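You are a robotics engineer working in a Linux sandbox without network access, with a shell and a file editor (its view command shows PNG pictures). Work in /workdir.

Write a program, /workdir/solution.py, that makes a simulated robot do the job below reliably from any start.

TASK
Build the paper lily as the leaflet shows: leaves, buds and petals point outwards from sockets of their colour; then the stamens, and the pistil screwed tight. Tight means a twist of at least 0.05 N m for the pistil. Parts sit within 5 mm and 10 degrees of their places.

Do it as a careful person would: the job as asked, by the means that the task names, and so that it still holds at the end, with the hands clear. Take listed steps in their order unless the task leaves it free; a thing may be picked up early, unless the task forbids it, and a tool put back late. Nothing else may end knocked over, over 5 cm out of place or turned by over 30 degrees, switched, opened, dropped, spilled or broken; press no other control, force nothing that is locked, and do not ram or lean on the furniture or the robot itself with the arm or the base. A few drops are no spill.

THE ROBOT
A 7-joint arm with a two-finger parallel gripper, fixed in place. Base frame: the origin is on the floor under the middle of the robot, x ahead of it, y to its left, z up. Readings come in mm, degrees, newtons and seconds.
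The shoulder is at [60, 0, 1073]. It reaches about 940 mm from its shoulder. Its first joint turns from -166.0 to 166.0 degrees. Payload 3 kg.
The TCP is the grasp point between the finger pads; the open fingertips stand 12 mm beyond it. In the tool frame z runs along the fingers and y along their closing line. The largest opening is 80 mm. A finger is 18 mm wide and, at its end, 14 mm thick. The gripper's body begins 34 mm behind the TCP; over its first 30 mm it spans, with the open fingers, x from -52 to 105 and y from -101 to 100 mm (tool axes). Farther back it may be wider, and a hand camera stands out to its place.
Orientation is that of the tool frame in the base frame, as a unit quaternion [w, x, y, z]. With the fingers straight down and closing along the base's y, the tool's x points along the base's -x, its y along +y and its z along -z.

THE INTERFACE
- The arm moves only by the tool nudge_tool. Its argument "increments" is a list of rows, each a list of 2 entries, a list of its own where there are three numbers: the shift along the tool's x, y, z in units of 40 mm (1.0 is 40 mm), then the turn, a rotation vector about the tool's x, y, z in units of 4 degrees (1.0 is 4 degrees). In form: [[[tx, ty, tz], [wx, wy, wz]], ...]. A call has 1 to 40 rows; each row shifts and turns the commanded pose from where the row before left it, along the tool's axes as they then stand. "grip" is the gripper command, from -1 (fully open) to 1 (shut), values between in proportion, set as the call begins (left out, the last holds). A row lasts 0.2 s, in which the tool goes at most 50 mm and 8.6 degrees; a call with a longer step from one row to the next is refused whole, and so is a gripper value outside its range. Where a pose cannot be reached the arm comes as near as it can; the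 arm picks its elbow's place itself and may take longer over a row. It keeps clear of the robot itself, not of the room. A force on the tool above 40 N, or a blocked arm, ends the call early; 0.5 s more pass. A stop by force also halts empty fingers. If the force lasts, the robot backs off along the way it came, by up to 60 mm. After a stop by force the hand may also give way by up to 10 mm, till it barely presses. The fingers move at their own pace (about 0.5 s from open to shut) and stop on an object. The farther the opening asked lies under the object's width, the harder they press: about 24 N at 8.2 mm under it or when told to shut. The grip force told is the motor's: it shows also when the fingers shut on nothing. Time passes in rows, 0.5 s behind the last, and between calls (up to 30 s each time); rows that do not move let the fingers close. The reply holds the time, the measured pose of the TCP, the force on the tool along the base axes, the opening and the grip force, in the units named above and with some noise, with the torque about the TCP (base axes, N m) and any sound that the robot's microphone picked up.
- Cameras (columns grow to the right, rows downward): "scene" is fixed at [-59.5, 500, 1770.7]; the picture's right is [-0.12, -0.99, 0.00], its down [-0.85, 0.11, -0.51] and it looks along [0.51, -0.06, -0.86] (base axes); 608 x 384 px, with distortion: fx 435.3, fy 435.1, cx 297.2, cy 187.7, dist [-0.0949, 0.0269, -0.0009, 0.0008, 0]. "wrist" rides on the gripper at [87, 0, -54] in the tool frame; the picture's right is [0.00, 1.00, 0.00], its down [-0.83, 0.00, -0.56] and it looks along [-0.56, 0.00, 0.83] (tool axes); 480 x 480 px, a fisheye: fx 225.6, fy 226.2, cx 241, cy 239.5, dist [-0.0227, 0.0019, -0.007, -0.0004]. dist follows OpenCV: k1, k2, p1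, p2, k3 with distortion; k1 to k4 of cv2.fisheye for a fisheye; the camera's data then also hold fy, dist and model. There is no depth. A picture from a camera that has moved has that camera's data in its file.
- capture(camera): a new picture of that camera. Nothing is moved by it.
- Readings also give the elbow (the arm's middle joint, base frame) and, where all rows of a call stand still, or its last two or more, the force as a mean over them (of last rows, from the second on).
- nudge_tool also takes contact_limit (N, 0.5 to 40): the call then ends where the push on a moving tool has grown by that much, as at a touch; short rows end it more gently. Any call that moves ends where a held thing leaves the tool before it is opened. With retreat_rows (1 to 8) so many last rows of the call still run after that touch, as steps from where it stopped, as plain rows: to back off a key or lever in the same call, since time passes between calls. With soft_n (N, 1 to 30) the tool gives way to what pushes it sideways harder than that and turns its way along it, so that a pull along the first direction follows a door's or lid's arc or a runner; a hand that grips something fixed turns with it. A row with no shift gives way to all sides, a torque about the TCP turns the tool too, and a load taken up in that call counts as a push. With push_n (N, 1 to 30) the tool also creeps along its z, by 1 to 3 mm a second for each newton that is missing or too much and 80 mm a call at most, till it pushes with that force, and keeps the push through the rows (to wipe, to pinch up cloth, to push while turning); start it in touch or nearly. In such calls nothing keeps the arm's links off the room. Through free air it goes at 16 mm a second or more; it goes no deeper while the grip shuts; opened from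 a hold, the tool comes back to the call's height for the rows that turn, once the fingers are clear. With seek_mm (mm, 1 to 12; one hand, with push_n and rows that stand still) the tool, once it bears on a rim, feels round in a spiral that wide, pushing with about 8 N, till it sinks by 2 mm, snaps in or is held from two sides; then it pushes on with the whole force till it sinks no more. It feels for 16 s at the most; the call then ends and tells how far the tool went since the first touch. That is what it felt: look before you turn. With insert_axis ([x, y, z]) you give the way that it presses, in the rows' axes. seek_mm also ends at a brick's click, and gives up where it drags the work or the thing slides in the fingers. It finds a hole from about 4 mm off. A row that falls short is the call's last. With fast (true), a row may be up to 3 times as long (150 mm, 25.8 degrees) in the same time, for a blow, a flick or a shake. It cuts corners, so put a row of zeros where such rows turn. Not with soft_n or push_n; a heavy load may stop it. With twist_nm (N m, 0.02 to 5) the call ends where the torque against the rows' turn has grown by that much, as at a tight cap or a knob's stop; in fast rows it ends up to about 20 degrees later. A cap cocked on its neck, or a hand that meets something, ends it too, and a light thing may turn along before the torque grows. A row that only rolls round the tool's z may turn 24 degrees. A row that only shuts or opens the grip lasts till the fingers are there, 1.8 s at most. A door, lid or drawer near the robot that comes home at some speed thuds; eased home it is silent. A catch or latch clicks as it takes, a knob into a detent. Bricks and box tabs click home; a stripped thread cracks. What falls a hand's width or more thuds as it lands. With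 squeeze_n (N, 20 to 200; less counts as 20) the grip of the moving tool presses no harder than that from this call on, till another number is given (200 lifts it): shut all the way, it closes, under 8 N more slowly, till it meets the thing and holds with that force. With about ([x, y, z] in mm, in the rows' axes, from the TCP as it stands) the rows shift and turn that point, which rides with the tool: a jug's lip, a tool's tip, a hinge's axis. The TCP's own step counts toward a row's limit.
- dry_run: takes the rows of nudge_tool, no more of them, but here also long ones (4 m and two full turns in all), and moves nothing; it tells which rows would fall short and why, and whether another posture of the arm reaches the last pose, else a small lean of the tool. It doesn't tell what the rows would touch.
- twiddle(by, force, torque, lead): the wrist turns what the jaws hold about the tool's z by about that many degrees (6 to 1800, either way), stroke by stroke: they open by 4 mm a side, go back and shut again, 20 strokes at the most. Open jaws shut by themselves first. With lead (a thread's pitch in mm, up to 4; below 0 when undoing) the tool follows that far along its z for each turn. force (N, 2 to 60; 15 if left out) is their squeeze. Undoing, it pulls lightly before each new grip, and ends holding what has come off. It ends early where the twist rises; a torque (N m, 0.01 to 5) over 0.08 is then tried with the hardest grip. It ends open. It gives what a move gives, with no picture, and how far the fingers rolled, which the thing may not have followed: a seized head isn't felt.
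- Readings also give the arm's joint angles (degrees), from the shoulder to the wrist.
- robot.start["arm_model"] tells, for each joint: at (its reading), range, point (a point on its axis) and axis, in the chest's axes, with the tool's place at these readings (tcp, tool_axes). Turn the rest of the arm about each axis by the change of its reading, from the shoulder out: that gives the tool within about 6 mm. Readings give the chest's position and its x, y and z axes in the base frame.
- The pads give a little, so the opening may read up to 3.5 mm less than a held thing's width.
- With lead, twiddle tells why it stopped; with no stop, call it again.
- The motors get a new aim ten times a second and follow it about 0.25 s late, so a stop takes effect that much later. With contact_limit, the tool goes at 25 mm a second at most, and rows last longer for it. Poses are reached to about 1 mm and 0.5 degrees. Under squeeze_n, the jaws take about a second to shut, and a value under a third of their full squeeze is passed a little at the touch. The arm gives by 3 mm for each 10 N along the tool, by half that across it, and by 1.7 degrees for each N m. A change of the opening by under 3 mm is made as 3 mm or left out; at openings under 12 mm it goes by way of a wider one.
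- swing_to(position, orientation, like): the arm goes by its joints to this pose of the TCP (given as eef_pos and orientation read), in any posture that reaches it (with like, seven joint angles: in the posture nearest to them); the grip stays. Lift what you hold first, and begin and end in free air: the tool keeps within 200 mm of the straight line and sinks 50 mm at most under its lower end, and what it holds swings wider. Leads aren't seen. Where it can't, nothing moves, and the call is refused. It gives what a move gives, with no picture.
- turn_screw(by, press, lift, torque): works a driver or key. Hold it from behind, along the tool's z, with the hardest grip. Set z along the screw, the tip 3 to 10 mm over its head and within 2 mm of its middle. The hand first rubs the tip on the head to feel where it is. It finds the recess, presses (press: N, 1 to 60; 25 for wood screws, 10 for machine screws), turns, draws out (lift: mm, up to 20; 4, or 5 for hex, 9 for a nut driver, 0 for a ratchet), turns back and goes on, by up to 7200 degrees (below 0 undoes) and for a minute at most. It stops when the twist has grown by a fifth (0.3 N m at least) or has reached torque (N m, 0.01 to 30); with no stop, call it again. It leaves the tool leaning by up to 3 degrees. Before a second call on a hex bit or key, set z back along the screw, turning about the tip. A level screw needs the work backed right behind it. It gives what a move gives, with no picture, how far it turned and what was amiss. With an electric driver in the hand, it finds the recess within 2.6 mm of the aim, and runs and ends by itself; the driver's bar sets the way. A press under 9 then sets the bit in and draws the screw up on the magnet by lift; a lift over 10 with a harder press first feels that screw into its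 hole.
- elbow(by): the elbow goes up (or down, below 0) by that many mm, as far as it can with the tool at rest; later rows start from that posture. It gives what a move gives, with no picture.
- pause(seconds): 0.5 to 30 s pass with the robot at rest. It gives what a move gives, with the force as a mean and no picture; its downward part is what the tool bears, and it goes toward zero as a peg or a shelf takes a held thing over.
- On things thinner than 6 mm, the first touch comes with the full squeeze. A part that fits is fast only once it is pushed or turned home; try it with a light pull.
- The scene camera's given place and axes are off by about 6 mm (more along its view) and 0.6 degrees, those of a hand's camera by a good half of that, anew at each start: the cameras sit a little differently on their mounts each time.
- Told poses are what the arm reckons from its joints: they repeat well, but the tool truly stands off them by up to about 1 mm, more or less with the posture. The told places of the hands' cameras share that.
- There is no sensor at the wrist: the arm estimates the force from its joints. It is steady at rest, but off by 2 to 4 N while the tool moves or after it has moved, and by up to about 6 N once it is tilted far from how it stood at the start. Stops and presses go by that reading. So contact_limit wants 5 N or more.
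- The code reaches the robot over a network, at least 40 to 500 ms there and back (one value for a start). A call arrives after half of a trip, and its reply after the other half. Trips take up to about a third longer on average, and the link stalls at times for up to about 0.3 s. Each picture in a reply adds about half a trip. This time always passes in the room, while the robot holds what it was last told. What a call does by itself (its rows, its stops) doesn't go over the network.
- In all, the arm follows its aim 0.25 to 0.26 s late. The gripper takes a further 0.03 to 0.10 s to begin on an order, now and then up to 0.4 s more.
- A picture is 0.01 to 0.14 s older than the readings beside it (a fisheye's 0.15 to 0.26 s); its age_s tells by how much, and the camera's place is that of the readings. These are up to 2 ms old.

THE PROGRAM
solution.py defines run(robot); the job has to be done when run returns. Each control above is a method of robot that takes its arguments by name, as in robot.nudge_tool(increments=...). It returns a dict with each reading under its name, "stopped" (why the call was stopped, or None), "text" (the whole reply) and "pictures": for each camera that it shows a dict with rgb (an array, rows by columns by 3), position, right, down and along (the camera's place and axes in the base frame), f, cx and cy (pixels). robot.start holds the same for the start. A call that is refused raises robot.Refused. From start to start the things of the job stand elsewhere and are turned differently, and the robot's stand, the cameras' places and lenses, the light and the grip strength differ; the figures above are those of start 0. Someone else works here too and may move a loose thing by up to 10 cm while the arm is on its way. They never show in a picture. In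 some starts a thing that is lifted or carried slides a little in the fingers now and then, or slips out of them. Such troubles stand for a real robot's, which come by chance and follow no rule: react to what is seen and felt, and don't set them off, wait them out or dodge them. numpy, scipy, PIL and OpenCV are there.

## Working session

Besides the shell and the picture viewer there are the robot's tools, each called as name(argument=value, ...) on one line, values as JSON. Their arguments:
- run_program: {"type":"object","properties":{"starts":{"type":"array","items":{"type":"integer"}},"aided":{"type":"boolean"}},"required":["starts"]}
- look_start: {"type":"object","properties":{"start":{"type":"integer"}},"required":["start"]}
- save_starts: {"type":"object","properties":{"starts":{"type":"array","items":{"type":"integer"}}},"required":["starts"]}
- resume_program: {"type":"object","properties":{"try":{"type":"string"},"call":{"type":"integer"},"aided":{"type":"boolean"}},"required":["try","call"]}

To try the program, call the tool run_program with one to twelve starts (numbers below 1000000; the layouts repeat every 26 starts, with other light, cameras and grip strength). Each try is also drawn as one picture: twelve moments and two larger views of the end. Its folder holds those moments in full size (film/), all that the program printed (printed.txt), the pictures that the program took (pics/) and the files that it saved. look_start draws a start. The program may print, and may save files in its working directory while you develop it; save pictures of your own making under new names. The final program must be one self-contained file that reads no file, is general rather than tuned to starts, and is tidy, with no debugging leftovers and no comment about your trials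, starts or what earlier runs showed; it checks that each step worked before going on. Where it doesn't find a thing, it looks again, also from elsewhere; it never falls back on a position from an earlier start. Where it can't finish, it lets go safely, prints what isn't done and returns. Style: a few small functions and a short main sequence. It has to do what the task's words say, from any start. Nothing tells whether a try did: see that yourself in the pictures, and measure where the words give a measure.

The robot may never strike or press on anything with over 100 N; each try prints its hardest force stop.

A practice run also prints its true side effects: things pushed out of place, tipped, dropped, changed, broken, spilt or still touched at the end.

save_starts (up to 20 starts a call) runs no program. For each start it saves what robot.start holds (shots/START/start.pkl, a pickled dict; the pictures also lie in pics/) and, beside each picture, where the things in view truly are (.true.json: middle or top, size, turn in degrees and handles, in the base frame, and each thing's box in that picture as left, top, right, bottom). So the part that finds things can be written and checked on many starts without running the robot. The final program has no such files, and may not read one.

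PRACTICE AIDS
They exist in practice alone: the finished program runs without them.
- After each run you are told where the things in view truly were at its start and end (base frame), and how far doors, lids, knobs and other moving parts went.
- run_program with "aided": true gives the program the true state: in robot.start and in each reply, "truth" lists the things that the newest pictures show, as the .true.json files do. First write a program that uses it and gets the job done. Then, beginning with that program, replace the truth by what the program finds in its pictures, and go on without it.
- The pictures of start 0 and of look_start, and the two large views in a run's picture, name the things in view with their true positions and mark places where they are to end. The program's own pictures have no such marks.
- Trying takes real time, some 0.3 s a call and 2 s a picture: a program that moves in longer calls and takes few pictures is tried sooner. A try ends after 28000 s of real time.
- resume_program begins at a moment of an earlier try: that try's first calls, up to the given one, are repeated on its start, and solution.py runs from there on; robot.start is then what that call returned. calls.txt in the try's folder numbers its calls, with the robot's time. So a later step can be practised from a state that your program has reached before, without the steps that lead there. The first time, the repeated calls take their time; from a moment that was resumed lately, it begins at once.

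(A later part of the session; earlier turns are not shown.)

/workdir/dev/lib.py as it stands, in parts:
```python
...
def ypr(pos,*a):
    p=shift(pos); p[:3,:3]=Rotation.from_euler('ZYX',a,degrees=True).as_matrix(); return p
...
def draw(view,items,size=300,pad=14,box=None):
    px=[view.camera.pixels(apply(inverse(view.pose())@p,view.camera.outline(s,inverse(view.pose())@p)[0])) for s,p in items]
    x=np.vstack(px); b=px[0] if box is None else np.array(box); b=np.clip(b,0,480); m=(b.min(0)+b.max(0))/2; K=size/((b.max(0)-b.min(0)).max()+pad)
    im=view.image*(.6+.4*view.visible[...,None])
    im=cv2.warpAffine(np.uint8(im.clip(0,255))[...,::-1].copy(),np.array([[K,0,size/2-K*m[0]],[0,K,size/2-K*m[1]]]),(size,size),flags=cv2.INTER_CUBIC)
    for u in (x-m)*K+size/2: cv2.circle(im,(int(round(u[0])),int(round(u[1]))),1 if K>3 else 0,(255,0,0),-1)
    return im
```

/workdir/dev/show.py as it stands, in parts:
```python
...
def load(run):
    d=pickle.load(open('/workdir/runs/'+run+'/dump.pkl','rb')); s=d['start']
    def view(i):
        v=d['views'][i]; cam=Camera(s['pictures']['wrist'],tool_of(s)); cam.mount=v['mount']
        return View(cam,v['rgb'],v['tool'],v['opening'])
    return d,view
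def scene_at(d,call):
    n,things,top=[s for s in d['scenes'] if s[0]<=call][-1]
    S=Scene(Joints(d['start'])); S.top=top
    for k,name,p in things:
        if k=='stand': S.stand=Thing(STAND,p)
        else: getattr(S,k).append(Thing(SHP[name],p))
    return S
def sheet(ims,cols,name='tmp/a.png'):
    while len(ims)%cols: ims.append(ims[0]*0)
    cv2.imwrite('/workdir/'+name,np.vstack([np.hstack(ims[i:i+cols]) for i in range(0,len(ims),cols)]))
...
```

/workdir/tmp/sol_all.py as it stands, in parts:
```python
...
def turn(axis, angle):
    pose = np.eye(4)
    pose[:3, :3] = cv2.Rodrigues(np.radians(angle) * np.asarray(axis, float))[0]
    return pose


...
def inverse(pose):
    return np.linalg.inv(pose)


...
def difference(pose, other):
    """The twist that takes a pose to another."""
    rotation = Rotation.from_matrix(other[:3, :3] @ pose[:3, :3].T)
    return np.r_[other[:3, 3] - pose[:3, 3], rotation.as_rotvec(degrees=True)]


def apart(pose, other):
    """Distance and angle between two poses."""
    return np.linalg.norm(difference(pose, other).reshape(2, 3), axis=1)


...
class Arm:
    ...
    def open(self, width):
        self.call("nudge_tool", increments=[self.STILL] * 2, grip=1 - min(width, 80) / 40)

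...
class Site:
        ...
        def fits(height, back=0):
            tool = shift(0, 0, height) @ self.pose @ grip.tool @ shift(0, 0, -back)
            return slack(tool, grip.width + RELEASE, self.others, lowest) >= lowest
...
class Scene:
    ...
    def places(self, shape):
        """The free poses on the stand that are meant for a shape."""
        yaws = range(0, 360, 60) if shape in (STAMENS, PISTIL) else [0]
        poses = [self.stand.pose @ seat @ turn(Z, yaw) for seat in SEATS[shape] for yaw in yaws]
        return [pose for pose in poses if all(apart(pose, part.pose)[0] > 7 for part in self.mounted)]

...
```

```bash
cd /workdir && W=125 ./lg 027_start4 120 193 | grep -v "search" | cut -d' ' -f1,2,3,5- | head -42
```

```text
c122 f43 pick v 28 q 0.94 d 0.0 -0.4 -0.6 0.3 0.4 -0.3
c122 f44 pick v 26 27 28 q 0.93 d 0.0 -0.3 0.2 0.0 -0.2 -0.2
c127 sq25 op g31 F 1.0 1.6 1.3 
c131 f45 see_held v 29 q 0.98 (0.98 0.99) d -0.8 0.0 -0.5 0.3 -0.4 -0.2
c131 pick -> -0.1 0.0 -0.6 0.3 -0.6 -0.2
c131 insert socket(592.7 776.4 -152.8 0.0 -0.0) gap 3.7
c136 f46 see_held v 30 q 0.98 (0.98 0.97) d -0.1 -0.0 0.4 -0.0 2.5 0.0
c136 f47 aim_at v 30 q 0.60 (0.60 0.61) d 0.1 -0.1 -0.0 0.0 0.0 -0.2
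c141 f48 see_held v 31 q 0.26 (0.26 0.27) d 0.0 -0.0 0.1 -0.1 0.5 0.2
c141 f49 aim_at v 30 31 q 0.56 d -0.2 0.2 0.2 0.0 0.0 0.1
c145 cl6 op g32 F 1.5 1.3 2.5 stopped in row 9
c147 f50 see_held v 32 q 0.00 (0.00 0.11) d 0.1 -0.0 0.1 -0.0 0.3 0.0
c151 cl6 op g32 F 0.7 0.7 2.4 stopped in row 7
c153 f51 see_held v 33 q 0.02 (0.02 0.10) d 0.1 -0.0 0.1 -0.0 0.2 0.0
c157 cl6 op g31 F 1.5 0.3 2.8 stopped in row 8
c159 f52 see_held v 34 q 0.03 (0.03 0.14) d 0.0 -0.0 0.0 -0.0 -0.1 0.0
c163 cl6 op g31 F -0.1 2.7 1.6 stopped in row 8
c165 f53 see_held v 35 q 0.03 (0.03 0.14) d 0.0 -0.0 0.0 -0.0 0.1 0.0
c168 cl6 op g31 F 0.8 0.3 1.3 stopped in row 8
c170 f54 see_held v 36 q 0.05 (0.05 0.10) d 0.6 -0.0 0.7 -0.0 1.7 0.0
c173 cl6 op g32 F 1.2 1.2 1.3 stopped in row 7
c175 f55 see_held v 37 q 0.19 (0.19 0.19) d -0.7 -0.0 -0.8 -0.2 -1.4 0.2
c178 cl6 op g31 F 1.3 0.0 3.1 stopped in row 8
c180 f56 see_held v 38 q 0.09 (0.09 0.16) d 0.0 -0.0 0.0 0.0 -0.0 -0.0
c183 cl6 op g32 F 1.0 0.9 2.0 stopped in row 6
c185 f57 see_held v 39 q 0.16 (0.16 0.16) d -0.8 -0.0 -1.1 -0.0 -2.8 0.0
c189 cl6 op g31 F 0.5 2.8 2.2 stopped in row 8
c191 f58 see_held v 40 q 0.13 (0.13 0.18) d -0.1 -0.0 -0.1 -0.2 0.3 0.2
c192 TROUBLE the does not go in
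c192 recover 
c193 lay table1(87.6 755.1 0.0 17.0 0.0)
```

```bash
cd /workdir && cat > tmp/t10.py <<'E'
from show import *
d,view=load('027_start4'); seat=ypr((592.7,321.3,776.4),-152.8,0,0)
S=scene_at(d,135); seat=min(S.places(LEAF),key=lambda p:apart(p,seat)[0]); held=inverse(d['views'][30]['tool'])@d['fits'][46][2]
for i in range(31,37): v=d['views'][i]; print(i,difference(seat,v['tool']@held).round(1),v['angles'])
ims=[draw(view(i),[(LEAF,view(i).tool@held),(STAND,S.stand.pose)],400,pad=p) for i,p in ((30,60),(31,60),(32,60),(36,60))]
sheet(ims,4)
E
./py tmp/t10.py
```

```text
31 [ 0.5  0.1 22.  -0.2  0.2 -0.2] [   0.7   38.2   27.1  116.6  -51.2   18.7 -139.2]
32 [-0.6 -0.3  9.2  0.4 -0.1 -0.1] [   1.9   39.5   25.4  116.2  -53.    16.8 -137.5]
33 [ 2.   0.5 11.9 -0.1  0.2 -0.2] [   1.6   39.6   26.   115.6  -52.2   18.2 -138.4]
34 [-2.1 -0.5  9.9  0.  -0.3  0.1] [   2.    39.3   25.3  116.5  -53.5   17.  -137.3]
35 [ 0.1 -1.3 10.3  0.1 -0.1  0.2] [   1.5   39.5   25.7  116.2  -53.    17.3 -138.1]
36 [-0.8  1.  10.6 -0.1 -0.1  0.2] [   2.    39.4   25.6  116.   -53.2   17.6 -137.6]
```

View /workdir/tmp/a.png

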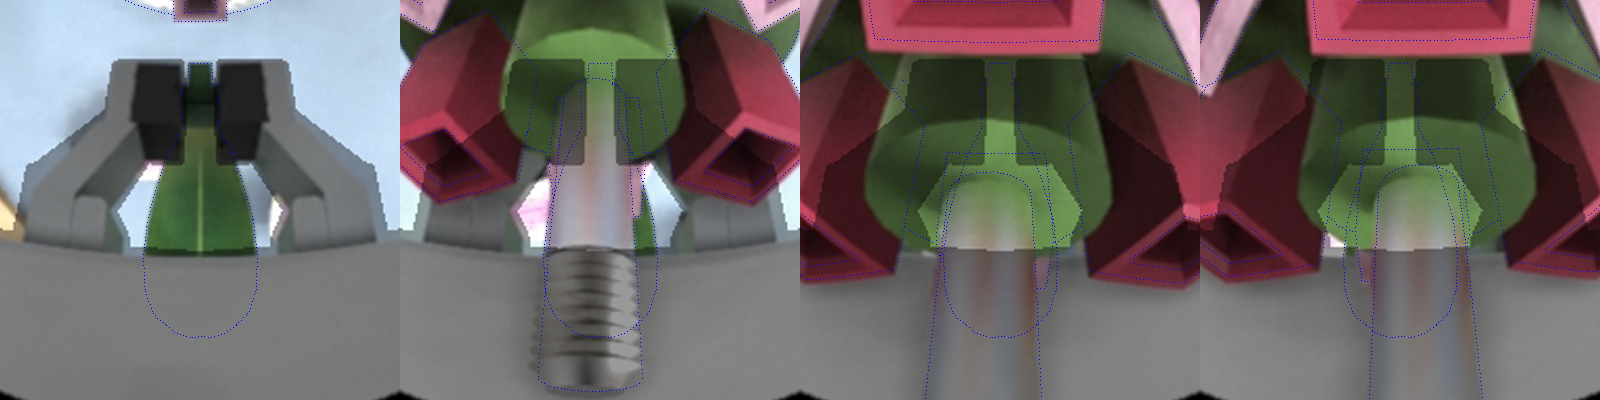

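```bash
cd /workdir && cat > dev/ins.py <<'E'
# one line per insertion
from show import *
from tplan import desc
import re
for run in sys.argv[2:]:
    d,view=load(run); L=open(f'/workdir/runs/{run}/log.txt').read().split('\n')
    for i,l in enumerate(L):
        m=re.match(r'c(\d+) +insert socket\((.*)\) gap (.*)',l)
        if not m: continue
        v=[float(x) for x in m[2].split()]; seat=ypr(v[:3],*v[3:]); fits=[]; end=''; aim=[]
        for k in L[i+1:]:
            f=re.match(r'c\d+ +f(\d+) (see_held|aim_at)',k)
            if f: (fits if f[2]=='see_held' else aim).append(d['fits'][int(f[1])])
            if 'let_go' in k or 'TROUBLE' in k: end=' '.join(k.split()[1:6]).replace('let_go off','ok'); break
        name=fits[0][0]
        if not re.match(sys.argv[1],name): continue
        good=[f for f in fits[:2] if f[4]>.3] or fits; held=inverse(d['views'][good[-1][3][0]]['tool'])@good[-1][2]
        zs=[]
        for f in fits[2:]:
            t=d['views'][f[3][0]]['tool']
            if f[4]>.3: held=inverse(t)@f[2]
            zs.append('%.0f'%(t@held)[2,3].__sub__(seat[2,3]))
        g=inverse(held); e=Rotation.from_matrix((g@turn(X,180))[:3,:3]).as_euler('XYZ',degrees=True)
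        print(run[4:],'c'+m[1],name[:4],'r%.0f l%.1f%s'%(e[0],e[1],'i' if abs(e[2])>90 else 'o'),'tcp',g[:3,3].round(1),'gap',m[3],'q',*['%.2f'%f[4] for f in fits[:2]+aim],'z',*zs,end[:28])
E
./py dev/ins.py leaf 027_start{4,6,1,9,11}
```

```text
start4 c131 leaf r-0 l16.1i tcp [-4.6  0.  10.7] gap 3.7 q 0.98 0.26 0.60 0.56 z 9 12 10 10 11 12 10 12 11 TROUBLE the leaf does not
start4 c270 leaf r-0 l24.1i tcp [-4.6  0.  11.6] gap 0.0 q 0.97 0.37 0.60 0.53 z 10 12 9 12 11 11 11 12 12 TROUBLE the leaf does not
start4 c372 leaf r0 l18.3i tcp [-4.7  0.  11. ] gap 3.5 q 0.97 0.22 0.61 0.55 z 10 12 7 ok -0.6 -0.0 1.1
start4 c432 leaf r-0 l20.9i tcp [-4.1  0.  11. ] gap 0.0 q 0.96 0.03 0.64 0.56 z 9 11 6 ok 1.0 -0.9 1.1
start4 c492 leaf r-0 l18.9i tcp [-3.6  0.1 12.9] gap 1.4 q 1.00 0.03 0.67 0.54 z 7 ok 0.2 0.6 0.4
start6 c126 leaf r-1 l18.4i tcp [-4.8  0.2 11.6] gap 1.1 q 0.91 0.25 0.60 0.54 z 6 ok 0.2 -0.7 1.4
start6 c245 leaf r-0 l19.3i tcp [-3.9  0.  11.1] gap 3.0 q 0.95 0.28 0.64 0.55 z 6 ok -0.1 0.6 1.1
start1 c73 leaf r0 l18.2i tcp [-4.6  0.  10.9] gap 3.0 q 0.95 0.23 0.58 0.53 z 8 11 6 ok -1.7 1.2 1.4
start1 c131 leaf r-0 l18.3i tcp [-4.2  0.  11.7] gap 2.8 q 0.97 0.23 0.63 0.51 z 9 11 6 ok -0.5 -1.7 1.0
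start9 c124 leaf r-0 l16.5i tcp [-4.8 -0.  11.7] gap 2.3 q 0.84 0.09 0.58 0.53 z 9 11 10 11 11 11 10 11 11 TROUBLE the leaf does not
start9 c233 leaf r-0 l13.8i tcp [-2.6  0.  15. ] gap 3.7 q 0.47 0.10 0.59 0.50 z 9 10 6 ok 2.1 -0.7 5.4
start9 c285 leaf r22 l14.7i tcp [-6.  -5.  13.5] gap 2.5 q 0.91 0.45 0.59 0.51 z 8 8 6 ok -1.7 -1.2 5.8
start9 c332 leaf r-0 l16.9i tcp [-4.9 -0.  10.8] gap 4.9 q 0.95 0.19 0.60 0.53 z 6 ok 0.8 -0.5 3.0
start9 c418 leaf r0 l23.0i tcp [-4.3 -0.  11.2] gap 0.4 q 0.95 0.58 0.61 0.53 z 7 ok 0.1 0.1 3.1
start9 c495 leaf r0 l19.5i tcp [-4.8 -0.1 10.5] gap 4.0 q 0.98 0.24 0.65 0.55 z 6 ok 0.1 1.1 1.7
start11 c67 leaf r-1 l15.7i tcp [-4.2  0.1 11.8] gap 2.3 q 0.93 0.20 0.57 0.52 z 6 ok -0.0 0.7 3.2
start11 c114 leaf r0 l19.7i tcp [-3.9  0.1 11.7] gap 2.5 q 0.91 0.03 0.64 0.54 z 6 ok 0.3 -0.1 1.1
start11 c161 leaf r0 l19.6i tcp [-4.5  0.  11.3] gap 2.3 q 0.98 0.04 0.65 0.50 z 9 11 6 ok -1.3 -0.7 1.2
```

```bash
cd /workdir && python3 - <<'E'
s=open('dev/ins.py').read()
s=s.replace("""        zs=[]
""","""        zs=[]
        if len(aim)>1:
            st=scene_at(d,int(m[1])).stand.pose; seat=aim[1][2]@inverse(st)@seat
""").replace("""zs.append('%.0f'%(t@held)[2,3].__sub__(seat[2,3]))""","""zs.append('(%.1f %.1f %.1f)'%tuple((inverse(seat)@t@held)[:3,3]))""")
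s=s.replace("""'tcp',g[:3,3].round(1),'gap',m[3],'q',*['%.2f'%f[4] for f in fits[:2]+aim],'z',*zs,end[:28])""","""'q',*['%.0f'%(100*f[4]) for f in fits[:2]+aim],*zs[:4],len(zs),end[:2])""").replace("run[4:]","run[9:]")
open('dev/ins.py','w').write(s)
E
./py dev/ins.py . 027_start{4,6,1,9,11}
```

```text
4 c131 leaf r-0 l16.1i q 98 26 60 56 (0.6 0.1 9.0) (-2.1 0.6 11.6) (2.0 -0.4 9.7) (0.4 1.3 10.1) 9 TR
4 c270 leaf r-0 l24.1i q 97 37 60 53 (0.0 0.4 9.8) (-2.5 0.0 11.9) (0.9 0.1 8.9) (-0.4 2.7 11.7) 9 TR
4 c372 leaf r0 l18.3i q 97 22 61 55 (0.1 -0.1 9.7) (-2.7 0.2 12.1) (0.6 -0.2 6.4) 3 ok
4 c432 leaf r-0 l20.9i q 96 3 64 56 (0.3 0.2 8.8) (-2.8 0.3 10.9) (1.5 0.2 5.9) 3 ok
4 c492 leaf r-0 l18.9i q 100 3 67 54 (0.6 -0.3 6.3) 1 ok
4 c538 bud r-66 l40.0i q 89 87 68 62 (0.2 -0.5 5.8) 1 ok
4 c574 bud r0 l30.5o q 83 59 62 58 (0.6 0.0 12.2) (2.7 0.0 9.3) (0.8 -0.1 11.9) (0.5 -2.5 12.0) 9 TR
6 c126 leaf r-1 l18.4i q 91 25 60 54 (0.7 -0.2 5.7) 1 ok
6 c245 leaf r-0 l19.3i q 95 28 64 55 (0.5 0.4 5.7) 1 ok
1 c73 leaf r0 l18.2i q 95 23 58 53 (1.3 -0.2 7.9) (-1.8 0.0 10.6) (1.9 0.1 5.5) 3 ok
1 c131 leaf r-0 l18.3i q 97 23 63 51 (0.7 -0.5 8.5) (-2.0 0.1 11.1) (1.6 -0.1 5.7) 3 ok
9 c124 leaf r-0 l16.5i q 84 9 58 53 (0.6 -0.4 9.2) (-2.0 -0.2 11.3) (2.2 -0.4 9.9) (-0.3 2.5 11.4) 9 TR
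9 c233 leaf r-0 l13.8i q 47 10 59 50 (0.3 0.2 8.7) (-2.8 -0.4 10.1) (2.3 -0.1 5.9) 3 ok
9 c285 leaf r22 l14.7i q 91 45 59 51 (-0.6 -0.3 7.7) (-2.8 -0.6 8.1) (2.0 -0.0 6.1) 3 ok
9 c332 leaf r-0 l16.9i q 95 19 60 53 (0.8 -0.1 5.7) 1 ok
9 c418 leaf r0 l23.0i q 95 58 61 53 (-0.1 -0.2 6.3) 1 ok
9 c495 leaf r0 l19.5i q 98 24 65 55 (1.1 0.1 5.5) 1 ok
9 c572 bud r-100 l3.7i q 84 80 64 46 (-0.4 -0.3 5.2) 1 ok
9 c610 bud r-47 l3.8i q 87 85 56 52 (0.1 0.6 6.2) 1 ok
9 c655 bud r-81 l-3.4i q 83 82 64 52 (0.0 -0.6 8.9) (-1.0 2.7 11.2) (1.0 -1.9 5.0) 3 ok
9 c707 bud r47 l3.6i q 89 85 56 49 (-0.2 -0.1 5.2) 1 ok
9 c1139 pink r-1 l42.1i q 97 83 75 64 (2.2 0.8 6.6) 1 ok
11 c67 leaf r-1 l15.7i q 93 20 57 52 (0.7 0.2 5.7) 1 ok
11 c114 leaf r0 l19.7i q 91 3 64 54 (0.1 0.5 5.9) 1 ok
11 c161 leaf r0 l19.6i q 98 4 65 50 (0.6 0.3 8.6) (-2.2 0.2 11.0) (1.6 0.4 5.4) 3 ok
11 c422 bud r-77 l10.8i q 78 79 62 58 (0.7 -0.8 5.4) 1 ok
11 c461 bud r0 l32.0o q 86 56 54 58 (0.3 0.5 8.9) (0.9 0.3 5.4) 2 ok
11 c512 bud r-77 l11.0i q 76 80 63 59 (-0.8 -0.5 10.5) (-1.2 1.7 11.1) (0.5 -2.6 12.4) (0.4 1.0 5.8) 4 ok
11 c566 bud r-0 l17.3i q 84 2 69 52 (0.4 0.0 5.7) 1 ok
11 c843 pink r0 l21.1i q 84 69 78 71 (0.3 0.4 6.2) 1 ok
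11 c960 pink r2 l6.8i q 89 77 78 69 (-1.4 0.8 4.3) 1 ok
11 c1094 pink r0 l20.4i q 93 77 75 65 (-0.1 -0.1 5.6) 1 ok
11 c1202 red  r-0 l-0.0o q 43 42 89 0 (-0.2 0.3 6.2) 1 ok
11 c1322 red  r0 l-0.5o q 45 44 79 0 (-0.2 -0.4 6.7) 1 ok
11 c1576 red  r0 l-0.4o q 37 41 77 0 (-0.2 0.2 9.5) (2.1 0.3 12.0) (-0.8 0.1 5.3) 3 ok
11 c1632 stam r1 l0.4o q 85 75 72 56 (0.4 0.5 19.9) 1 ok
11 c1678 pist r0 l0.4o q 82 74 72 57 (-0.1 0.2 4.7) 1 ok
```

```bash
cd /workdir && ./lg 027_start11 470 1800 "TROUBLE|carry|twiddle|SOUND" | cut -c1-105 | sed 's/socket(.*)/S/; s/table\([0-9]\)(.*)/T\1/' | tr '\n' ';'; echo; echo; ./lg 027_start9 40 1200 "TROUBLE|carry|SOUND" | sed 's/socket(.*)/S/; s/table\([0-9]\)(.*)/T\1/' | tr '\n' ';'; echo; ./lg 027_start11 1690 1800 | cut -c1-420 | W=420 grep -v "^c.* f[0-9]"; grep twiddle runs/027_start11/log.txt | cut -c1-400
```

```text
c498 carry 15.5 r-80l15i S gap 0.0;c551 carry 6.6 r0l36i S gap 2.3;c599 carry 3.7 r-0l18o S gap 5.6;c612 TROUBLE the pink petal sits badly in the fingers;c640 carry 3.7 r-0l18o S gap 5.6;c654 TROUBLE the pink petal sits badly in the fingers;c658 TROUBLE the pink petal slipped out of the fingers;c683 carry 3.7 r-0l18o S gap 5.6;c697 TROUBLE the pink petal sits badly in the fingers;c727 carry 11.9 r-26l-6o T1 gap 0.0;c756 carry 11.9 r26l0o T1 gap 0.0;c785 carry 3.7 r-0l18o S gap 5.6;c799 TROUBLE the pink petal sits badly in the fingers;c829 carry 3.7 r0l18i S gap 5.6;c872 carry 12.8 r30l-18o T1 gap 0.1;c901 carry 3.7 r-0l18o S gap 5.6;c916 TROUBLE the pink petal sits badly in the fingers;c946 carry 3.7 r0l18i S gap 5.6;c989 carry 12.5 r26l-12o T1 gap 0.0;c1017 carry 12.6 r26l-12i T1 gap 0.0;c1030 TROUBLE the pink petal slipped out of the fingers;c1054 carry 12.7 r26l-12o T1 gap 0.0;c1081 carry 3.7 r0l18i S gap 5.6;c1124 carry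 9.9 r30l-18o T1 gap 0.0;c1134 TROUBLE the red petal slipped out of the fingers;c1158 carry 10.0 r30l-18i T1 gap 0.0;c1188 carry 0.5 r-0l0o S gap 0.7;c1235 carry 9.8 r30l-18o T1 gap 0.0;c1255 TROUBLE the red petal slipped out of the fingers;c1280 carry 9.5 r30l-18o T1 gap 0.0;c1310 carry 0.5 r-0l0o S gap 0.7;c1354 carry 10.1 r-30l-18i T1 gap 0.0;c1382 carry 9.8 r30l-18o T1 gap 0.0;c1411 carry 10.2 r-30l-18i T1 gap 0.0;c1438 carry 9.9 r30l-18i T1 gap 0.0;c1465 carry 10.1 r30l-18o T1 gap 0.0;c1493 carry 10.2 r-30l-18i T1 gap 0.0;c1521 carry 10.0 r30l-18o T1 gap 0.0;c1541 TROUBLE the red petal does not get to its seat;c1562 carry 0.6 r-0l0o S gap 0.9;c1618 carry 0.0 r-0l0o S gap 0.0;c1664 carry 0.0 r-0l0o S gap 0.0;c1714 twiddle {'by': 720} op 25.1 g0 F -1.5 0.6 0.6 (None, '572.3 394.6 934.2', 'clock: 3216.3\neef_pos: ;c1715 twiddle {'by': 720} op 25.1 g0 F -1.0 0.0 -0.7 ('the twist at the wrist rose to the torque asked fo;c1716 twiddle {'by': 720} op 25.1 g0 F -2.4 2.0 1.2 ('the twist at the wrist rose to the torque asked for;

c80 carry 9.9 r-80l0i T6 gap 0.0;c109 carry 1.8 r0l18i S gap 3.5;c188 TROUBLE the leaf does not go in;c219 carry 1.9 r0l18i S gap 3.7;c270 carry 5.2 r26l12i S gap 2.8;c319 carry 2.2 r0l18i S gap 3.7;c367 carry 1.9 r0l18i S gap 4.0;c379 TROUBLE there is no place for the leaf;c381 TROUBLE the leaf slipped out of the fingers;c404 carry 2.6 r0l24i S gap 0.0;c452 carry 43.0 r44l0o T4 gap 0.0;c481 carry 1.9 r0l18i S gap 4.0;c529 carry 17.1 r-110l15i S gap 0.0;c537 TROUBLE the fingers meet something on the way to the bud;c558 carry 17.3 r-100l0i S gap 0.0;c596 carry 8.8 r-50l15i S gap 0.0;c640 carry 17.1 r-80l0i S gap 0.0;c694 carry 8.8 r50l15i S gap 0.0;c739 carry 3.3 r-0l24o S gap 5.1;c753 TROUBLE the pink petal sits badly in the fingers;c782 carry 11.8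 r26l0o T1 gap 0.0;c794 TROUBLE the pink petal slipped out of the fingers;c816 carry 11.8 r26l0i T1 gap 0.0;c845 carry 12.7 r30l-18o T1 gap 0.1;c874 carry 11.9 r26l0o T1 gap 0.0;c903 carry 12.7 r30l-18o T1 gap 0.1;c932 carry 3.7 r-0l18o S gap 5.6;c946 TROUBLE the pink petal sits badly in the fingers;c947 TROUBLE the pink petal slipped out of the fingers;c968 carry 11.9 r26l0o T1 gap 0.0;c997 carry 12.7 r30l-18o T1 gap 0.1;c1013 TROUBLE the pink petal slipped out of the fingers;c1048 TROUBLE the pink petal is not where it was;c1070 carry 11.7 r-26l0o T1 gap 0.0;c1097 carry 11.9 r26l0o T1 gap 0.0;c1126 carry 3.7 r0l18i S gap 5.6;c1171 carry none;c1200 TROUBLE the pink petal is not where it was;
c1692 cl6 op 14.6 g24 F -3.2 1.0 2.5 stopped in row 5
c1692 let_go off 0.2 0.6 3.1 0.3 0.3 -0.1
c1701 inspect -> pistil 571.6 395.7 869.9 -133.4 0.4 -1.1 r646 low 129.8
c1701 mount -> MOUNTED
c1701 tighten 
c1708 inspect -> pistil 572.1 395.5 870.0 -134.2 0.2 -0.3 r647 low 130.0
c1714 twiddle {'by': 720} op 25.1 g0 F -1.5 0.6 0.6 (None, '572.3 394.6 934.2', 'clock: 3216.3\neef_pos: [572.3, 394.6, 934.2]\norientation:
c1715 twiddle {'by': 720} op 25.1 g0 F -1.0 0.0 -0.7 ('the twist at the wrist rose to the torque asked for', '572.4 394.4 933.9', 'clock: 32
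c1716 twiddle {'by': 720} op 25.1 g0 F -2.4 2.0 1.2 ('the twist at the wrist rose to the torque asked for', '571.8 393.9 934.1', 'clock: 326
c1714    twiddle {'by': 720} op 25.1 g0 F -1.5 0.6 0.6 (None, '572.3 394.6 934.2', 'clock: 3216.3\neef_pos: [572.3, 394.6, 934.2]\norientation: [-0.002, -0.322, 0.947, -0.002]\ncontact_force: [-1.5, 0.6, 0.6]\nmean force: [-1.49, 0.55, 0.62]\nft_torque: [-0.03, -0.18, -0.1]\nopening: 25.1\ngripper_force: 0.1\njoint angles: [40.4, 25.6, -3.0, 103.9, 1.6, 50.8, -1.0]\nelbow: [223.0, 132.9, 13')
c1715    twiddle {'by': 720} op 25.1 g0 F -1.0 0.0 -0.7 ('the twist at the wrist rose to the torque asked for', '572.4 394.4 933.9', 'clock: 3250.4\neef_pos: [572.4, 394.4, 933.9]\norientation: [-0.003, -0.674, 0.739, -0.007]\ncontact_force: [-1.0, 0.0, -0.7]\nmean force: [-1.06, -0.09, -0.76]\nft_torque: [-0.04, -0.12, 0.04]\nopening: 25.1\ngripper_force: 0.2\njoint angles: [32.9, 25.7, 5.4, 103.
c1716    twiddle {'by': 720} op 25.1 g0 F -2.4 2.0 1.2 ('the twist at the wrist rose to the torque asked for', '571.8 393.9 934.1', 'clock: 3261.9\neef_pos: [571.8, 393.9, 934.1]\norientation: [-0.004, -0.641, 0.768, -0.006]\ncontact_force: [-2.4, 2.0, 1.2]\nmean force: [-2.41, 1.86, 1.17]\nft_torque: [-0.05, -0.39, -0.01]\nopening: 25.1\ngripper_force: 0.0\njoint angles: [33.3, 25.7, 4.9, 103.8, 
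```

```bash
cd /workdir && wc -l src/*.py dev/tail.py && cat mk && cat src/p0_head.py src/p1_shapes.py
```

```text
   88 src/p0_head.py
  191 src/p1_shapes.py
  362 src/p2_vision.py
  146 src/p3_arm.py
  177 src/p4_plan.py
   95 src/p5_scene.py
  304 src/p6_moves.py
  154 src/p7_job.py
   87 dev/tail.py
 1604 total
#!/bin/bash
cd /workdir; cat src/p*.py > solution.py; [ "$1" = final ] || cat dev/tail.py $1 >> solution.py; python3 -m py_compile solution.py && wc -l solution.py
"""Builds the paper lily. Lengths are in mm, angles in degrees, poses are 4 x 4 matrices."""
from copy import copy
from dataclasses import dataclass, field
from functools import cached_property, lru_cache
from itertools import product

import cv2
import numpy as np
from scipy import ndimage
from scipy.spatial import ConvexHull, cKDTree
from scipy.spatial.transform import Rotation

TABLE = 740.0
SHOULDER = np.array([60.0, 0.0, 1073.0])
X, Y, Z = np.eye(3)


class Trouble(Exception):
    """A step did not work out; the caller looks again and retries."""


# ---------------------------------------------------------------- poses

def unit(vector):
    return np.asarray(vector, float) / np.linalg.norm(vector)


def shift(*offset):
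    pose = np.eye(4)
    pose[:3, 3] = np.hstack(offset)
    return pose


def turn(axis, angle):
    pose = np.eye(4)
    pose[:3, :3] = cv2.Rodrigues(np.radians(angle) * np.asarray(axis, float))[0]
    return pose


def apply(pose, points):
    return np.asarray(points) @ pose[:3, :3].T + pose[:3, 3]


def inverse(pose):
    return np.linalg.inv(pose)


def placed(pose, position):
    """The orientation of a pose at another position."""
    return shift(np.asarray(position) - pose[:3, 3]) @ pose


def twisted(pose, twist):
    """A pose shifted by twist[:3] and turned about its own origin by twist[3:]."""
    return placed(turn(twist[3:], 1) @ pose, pose[:3, 3] + twist[:3])


def difference(pose, other):
    """The twist that takes a pose to another."""
    rotation = Rotation.from_matrix(other[:3, :3] @ pose[:3, :3].T)
    return np.r_[other[:3, 3] - pose[:3, 3], rotation.as_rotvec(degrees=True)]


def apart(pose, other):
    """Distance and angle between two poses."""
    return np.linalg.norm(difference(pose, other).reshape(2, 3), axis=1)


def tilt(pose):
    return np.degrees(np.arccos(np.clip(pose[2, 2], -1, 1)))


def azimuth(vector):
    return np.degrees(np.arctan2(vector[1], vector[0]))


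def heading(angle):
    return turn(Z, angle)[:3, 0]


def radius(position):
    return np.linalg.norm((position - SHOULDER)[..., :2], axis=-1)


def downward(camera_side, lean=0.0):
    """A tool that points down, leaning its fingers towards the camera's side."""
    return turn(Z, camera_side) @ turn(Y, -lean) @ turn(X, 180)



# ---------------------------------------------------------------- shapes

def box(low, high):
    return np.array(list(product(*zip(low, high))), float)


def pillar(width, bottom, top):
    return box((-width / 2, -width / 2, bottom), (width / 2, width / 2, top))


def prism(outline, left, right):
    """A body with the given outline in x and z."""
    return np.array([(x, y, z) for x, z in outline for y in (left, right)], float)


def spindle(start, end, radii, stations=(0, 1), sides=12):
    """A round body with the given radii at fractions of its length."""
    along = np.subtract(end, start)
    across = unit(np.cross(along, (0.1, 1, 0.01)))
    ring = np.array([turn(unit(along), 360 * side / sides)[:3, :3] @ across for side in range(sides)])
    return np.vstack([start + station * along + size * ring for station, size in np.broadcast(stations, radii)])


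def drum(size, bottom, top, sides=16):
    return spindle(bottom * Z, top * Z, size, sides=sides)


def blade(root, length, slope, belly, widths, lifts):
    """The facets of a bent sheet that grows along x, with its rims lifted."""
    stations = [0, 6, 14, 25, 37, 50, 62, 74, 84, 93, 100]
    angles = np.radians(np.polyval(slope, (np.arange(101) + 0.5) / 100))
    ahead = np.outer(np.cos(angles), X) + np.outer(np.sin(angles), Z)
    spine = root + (np.cumsum(ahead, 0) - ahead)[stations] * length / 100
    sideways = np.outer([*widths, 0.3], Y)
    upwards = np.cross(ahead[stations], Y) * np.c_[[*lifts, 0]]
    section = ((-1, 1), (-0.5, belly), (0, 0), (0.5, belly), (1, 1))
    grid = np.stack([spine + side * sideways + lift * upwards for side, lift in section], 1)
    return [grid[i:i + 2, j:j + 2].reshape(4, 3) for i in range(10) for j in range(4)]


class Shape:
    """A thing as groups of convex pieces with their colour, listed from the bottom up."""

    def __init__(self, name, *groups, grain=1.5):
        self.name, self.layers, self.grain = name, groups, grain
        self.colours = np.array([colour for colour, pieces in groups for _ in pieces])
        self.groups = np.array([index + 1 for index, (_, pieces) in enumerate(groups) for _ in pieces])
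        self.pieces = [piece for _, pieces in groups for piece in pieces]
        self.corners = np.vstack(self.pieces)

    @cached_property
    def facets(self):
        """Triangles, their normals scaled by the area that they can show, and their colours."""
        triangles, shares, colours = [], [], []
        for piece, colour in zip(self.pieces, self.colours):
            faces = [[0, 1, 2], [1, 2, 3]] if len(piece) == 4 else ConvexHull(piece).simplices
            triangles += list(piece[faces])
            shares += [0.5 if len(piece) == 4 else 0.25] * len(faces)
            colours += [colour] * len(faces)
        a, b, c = np.swapaxes(triangles, 0, 1)
        return np.array(triangles), np.cross(b - a, c - a) * np.c_[shares], np.array(colours)

    @cached_property
    def probes(self):
        """A few points spread evenly over the surface, with their normals, scaled to a total of 1, and their colours."""
        triangles, normals, colours = self.facets
        areas = np.linalg.norm(normals, axis=1)
        picks = np.searchsorted(np.cumsum(areas), np.linspace(0.002, 0.998, 200) * areas.sum())
        points = np.einsum("nk,nkd->nd", np.random.default_rng(0).dirichlet([1, 1, 1], 200), triangles[picks])
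        return points, normals[picks] / areas[picks, None] / 200, colours[picks]

    @cached_property
    def skin(self):
        """Points all over the surface, for checking clearances."""
        points = []
        for a, b, c in self.facets[0]:
            steps = int(np.linalg.norm([b - a, c - a, c - b], axis=1).max() / self.grain) + 1
            i, j = np.triu_indices(steps + 1)
            points.append(a + np.outer(i / steps, b - a) + np.outer(1 - j / steps, c - a))
        points = np.vstack(points)
        return points[np.unique(np.round(points / self.grain), axis=0, return_index=True)[1]]

    @cached_property
    def middle(self):
        return self.probes[0].mean(0)


# Parts have their origin in the collar above the peg, x towards their tip and z up along the peg.
PEG = [pillar(5.9, -13.9, -3.1), pillar(8.6, -3.1, 3.1)]
LEAF = Shape("leaf", ("green", PEG + blade(
    (4.5, 0, 0.6), 106.9, (-46.7, 26.4, 11.6), 0.4, (4.3, 7.6, 10.4, 13.3, 15.0, 15.4, 14.0, 11.3, 7.9, 3.7),
    (3.0, 4.8, 6.7, 7.3, 8.7, 9.6, 9.3, 5.8, 4.4, 2.6))))
PINK = Shape("pink petal", ("pink", PEG + blade(
    (2.3, 0, 0.7), 97.0, (-10.2, -28.6, 29.8), 0.3, (2.4, 8.3, 13.1, 17.7, 21.6, 22.9, 20.8, 17.1, 12.4, 6.5),
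    (0.7, 1.5, 2.5, 3.1, 3.2, 5.2, 5.0, 3.3, 2.5, 1.3))))
RED = Shape("red petal", ("red", PEG + blade(
    (3.0, 0, 0.8), 96.3, (-60.6, 4.0, 34.5), 0.2, (4.0, 8.9, 14.1, 19.4, 24.3, 27.1, 25.1, 20.4, 15.1, 7.7),
    (1.1, 2.2, 3.8, 5.1, 5.6, 7.5, 8.3, 5.8, 4.0, 2.3))))
BUD = Shape(
    "bud", ("lime", [spindle((0.4, 0, 2), (8.2, 0, 9.5), 2.2), spindle((8.2, 0, 9.5), (31.2, 0, 16.5), 2.2)]),
    ("yellow", PEG + [spindle((31.2, 0, 16.5), (82.8, 0, 33), (1.2, 3.5, 6.5, 7.7, 8.9, 8.5, 7.9, 5.8, 4.0, 0.8),
                              (0, 0.06, 0.15, 0.28, 0.42, 0.56, 0.7, 0.82, 0.92, 1))]))
STAMENS = Shape("stamen ring", ("lime", [drum(7, 0, 12.7)]), ("orange", [
    apply(turn(Z, angle), spindle((21, -5.9, 49.7), (21, 5.9, 49.7), 2.1, sides=6)) for angle in range(0, 360, 60)]))
PISTIL = Shape("pistil", ("lime", [
    spindle(0 * Z, 18.9 * Z, (5.1, 5.1, 3), (0, 0.73, 1)), drum(3, 18.9, 50.2),
    spindle(50.2 * Z, 68.1 * Z, (3, 7.9, 7.9, 5.5), (0, 0.28, 0.88, 1))]))

# Where the parts end, in the frame of the stand, in the leaflet's order.
SEATS = {shape: [turn(Z, angle) @ shift(offset, 0, height) for angle in angles] for shape, offset, height, angles in (
    (LEAF, 48, 36.6, (90, 210, 330)), (BUD, 48, 36.6, (30, 150)), (PINK, 21, 109.6, (90, 210, 330)),
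    (RED, 18, 116.1, (30, 150, 270)), (STAMENS, 0, 113, (0,)), (PISTIL, 0, 128, (0,)))}

# The pitch with which a part lies on the table, the right way up.
RESTING = {LEAF: 17, PINK: 20, RED: 20}
# How far above its seat a part meets the stud; pegs meet their socket's rim 11 mm above it.
LEADS = {STAMENS: 25, PISTIL: 10}


def sockets(shape, depth):
    return [apply(seat, pillar(11.3, -3.1 - depth, -3.1)) for seat in SEATS[shape]]


def holes(*shapes):
    return [apply(seat, pillar(6.8, -3.2, -3.1)) for shape in shapes for seat in SEATS[shape]]


STAND = Shape(
    "stand", ("stone", [drum(68, 0, 22, 48)]), ("green", sockets(LEAF, 11.5)), ("yellow", sockets(BUD, 11.5)),
    ("dark", holes(LEAF, BUD)), ("green", [drum(5.6, 22, 88), drum(28, 88, 94, 32), drum(7.5, 94, 113)]),
    ("pink", sockets(PINK, 12.5)), ("dark", holes(PINK)), ("crimson", sockets(RED, 19)), ("dark", holes(RED)),
    ("stone", [drum(2.7, 113, 138)]))
BOARD = Shape("board", ("wood", [box((-115, -105, 0), (115, 105, 10))]), grain=4)
HOLDER = Shape("holder", ("wood", [pillar(11.3, -14.1, -3.1)]), ("dark", [pillar(6.8, -3.2, -3.1)]))
LEAFLET = Shape("leaflet", ("stone", [prism([(-96, 0), (96, 0), (0, 268)], -210, 210)]), grain=7)


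# How far a pose may be off, in mm and degrees, for a part that lies about and for one that was put into a socket.
LYING, SOCKETED = (3, 8), (0.8, 0.8, 0.3, 2, 2, 2)


@dataclass(eq=False)
class Thing:
    shape: Shape
    pose: np.ndarray
    doubt: tuple = LYING
    barred: list = field(default_factory=list)  # the grips that have failed on it

    @property
    def middle(self):
        return apply(self.pose, self.shape.middle)

    @property
    def skin(self):
        return apply(self.pose, self.shape.skin)


def both_fingers(opening, *pieces):
    return [(piece + opening / 2 * Y) * (1, side, 1) for piece in pieces for side in (1, -1)]


PAD = np.array([(-9.3, -5.2), (9.3, -5.2), (9.3, 8.26), (5.4, 12.16), (-5.4, 12.16), (-9.3, 8.26)])


def pads(opening):
    """The black pads as the camera sees them, in the tool frame."""
    pad = np.vstack([prism(PAD, 0.84, 9), prism(PAD * 0.946 + (0, 0.19), 0, 0)])
    return Shape("pads", ("dark", both_fingers(opening, pad)))


def knuckles(opening):
    links = [((8, -5.2), (14.5, -5.2), (14, -18), (26, -18)), ((14, -18), (27, -18), (11, -24), (11, -35), (27, -35))]
    return both_fingers(opening, *(np.array([(x, y, z) for x in (-10, 10) for y, z in link]) for link in links))


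def screen(opening):
    """The parts of the hand that block the camera's view."""
    body = [prism([(21, -35.7), (28, -100)], y, y + 20) for y in range(-100, 100, 20)]
    return both_fingers(opening, prism(PAD, 0, 14)) + knuckles(opening) + body


def fingers(opening):
    return both_fingers(opening, box((-9, 0, -6), (9, 14, 12.2))) + knuckles(opening)


# The rest of the hand: body, connector, camera, the camera's bracket, flange and wrist.
PALM = [prism([(-21, -34.7), (21, -34.7), (28, -60), (-28, -60), (28, -100), (-28, -100)], -102, 102),
        box((-52, -17, -82), (-25, 17, -45)), prism([(100, -53), (116, -72), (93, -87), (77, -68)], -15, 15),
        prism([(25, -92), (80, -67), (88, -82), (25, -110)], -6, 6), drum(40, -115, -100, 8), drum(52, -270, -115, 8)]
```

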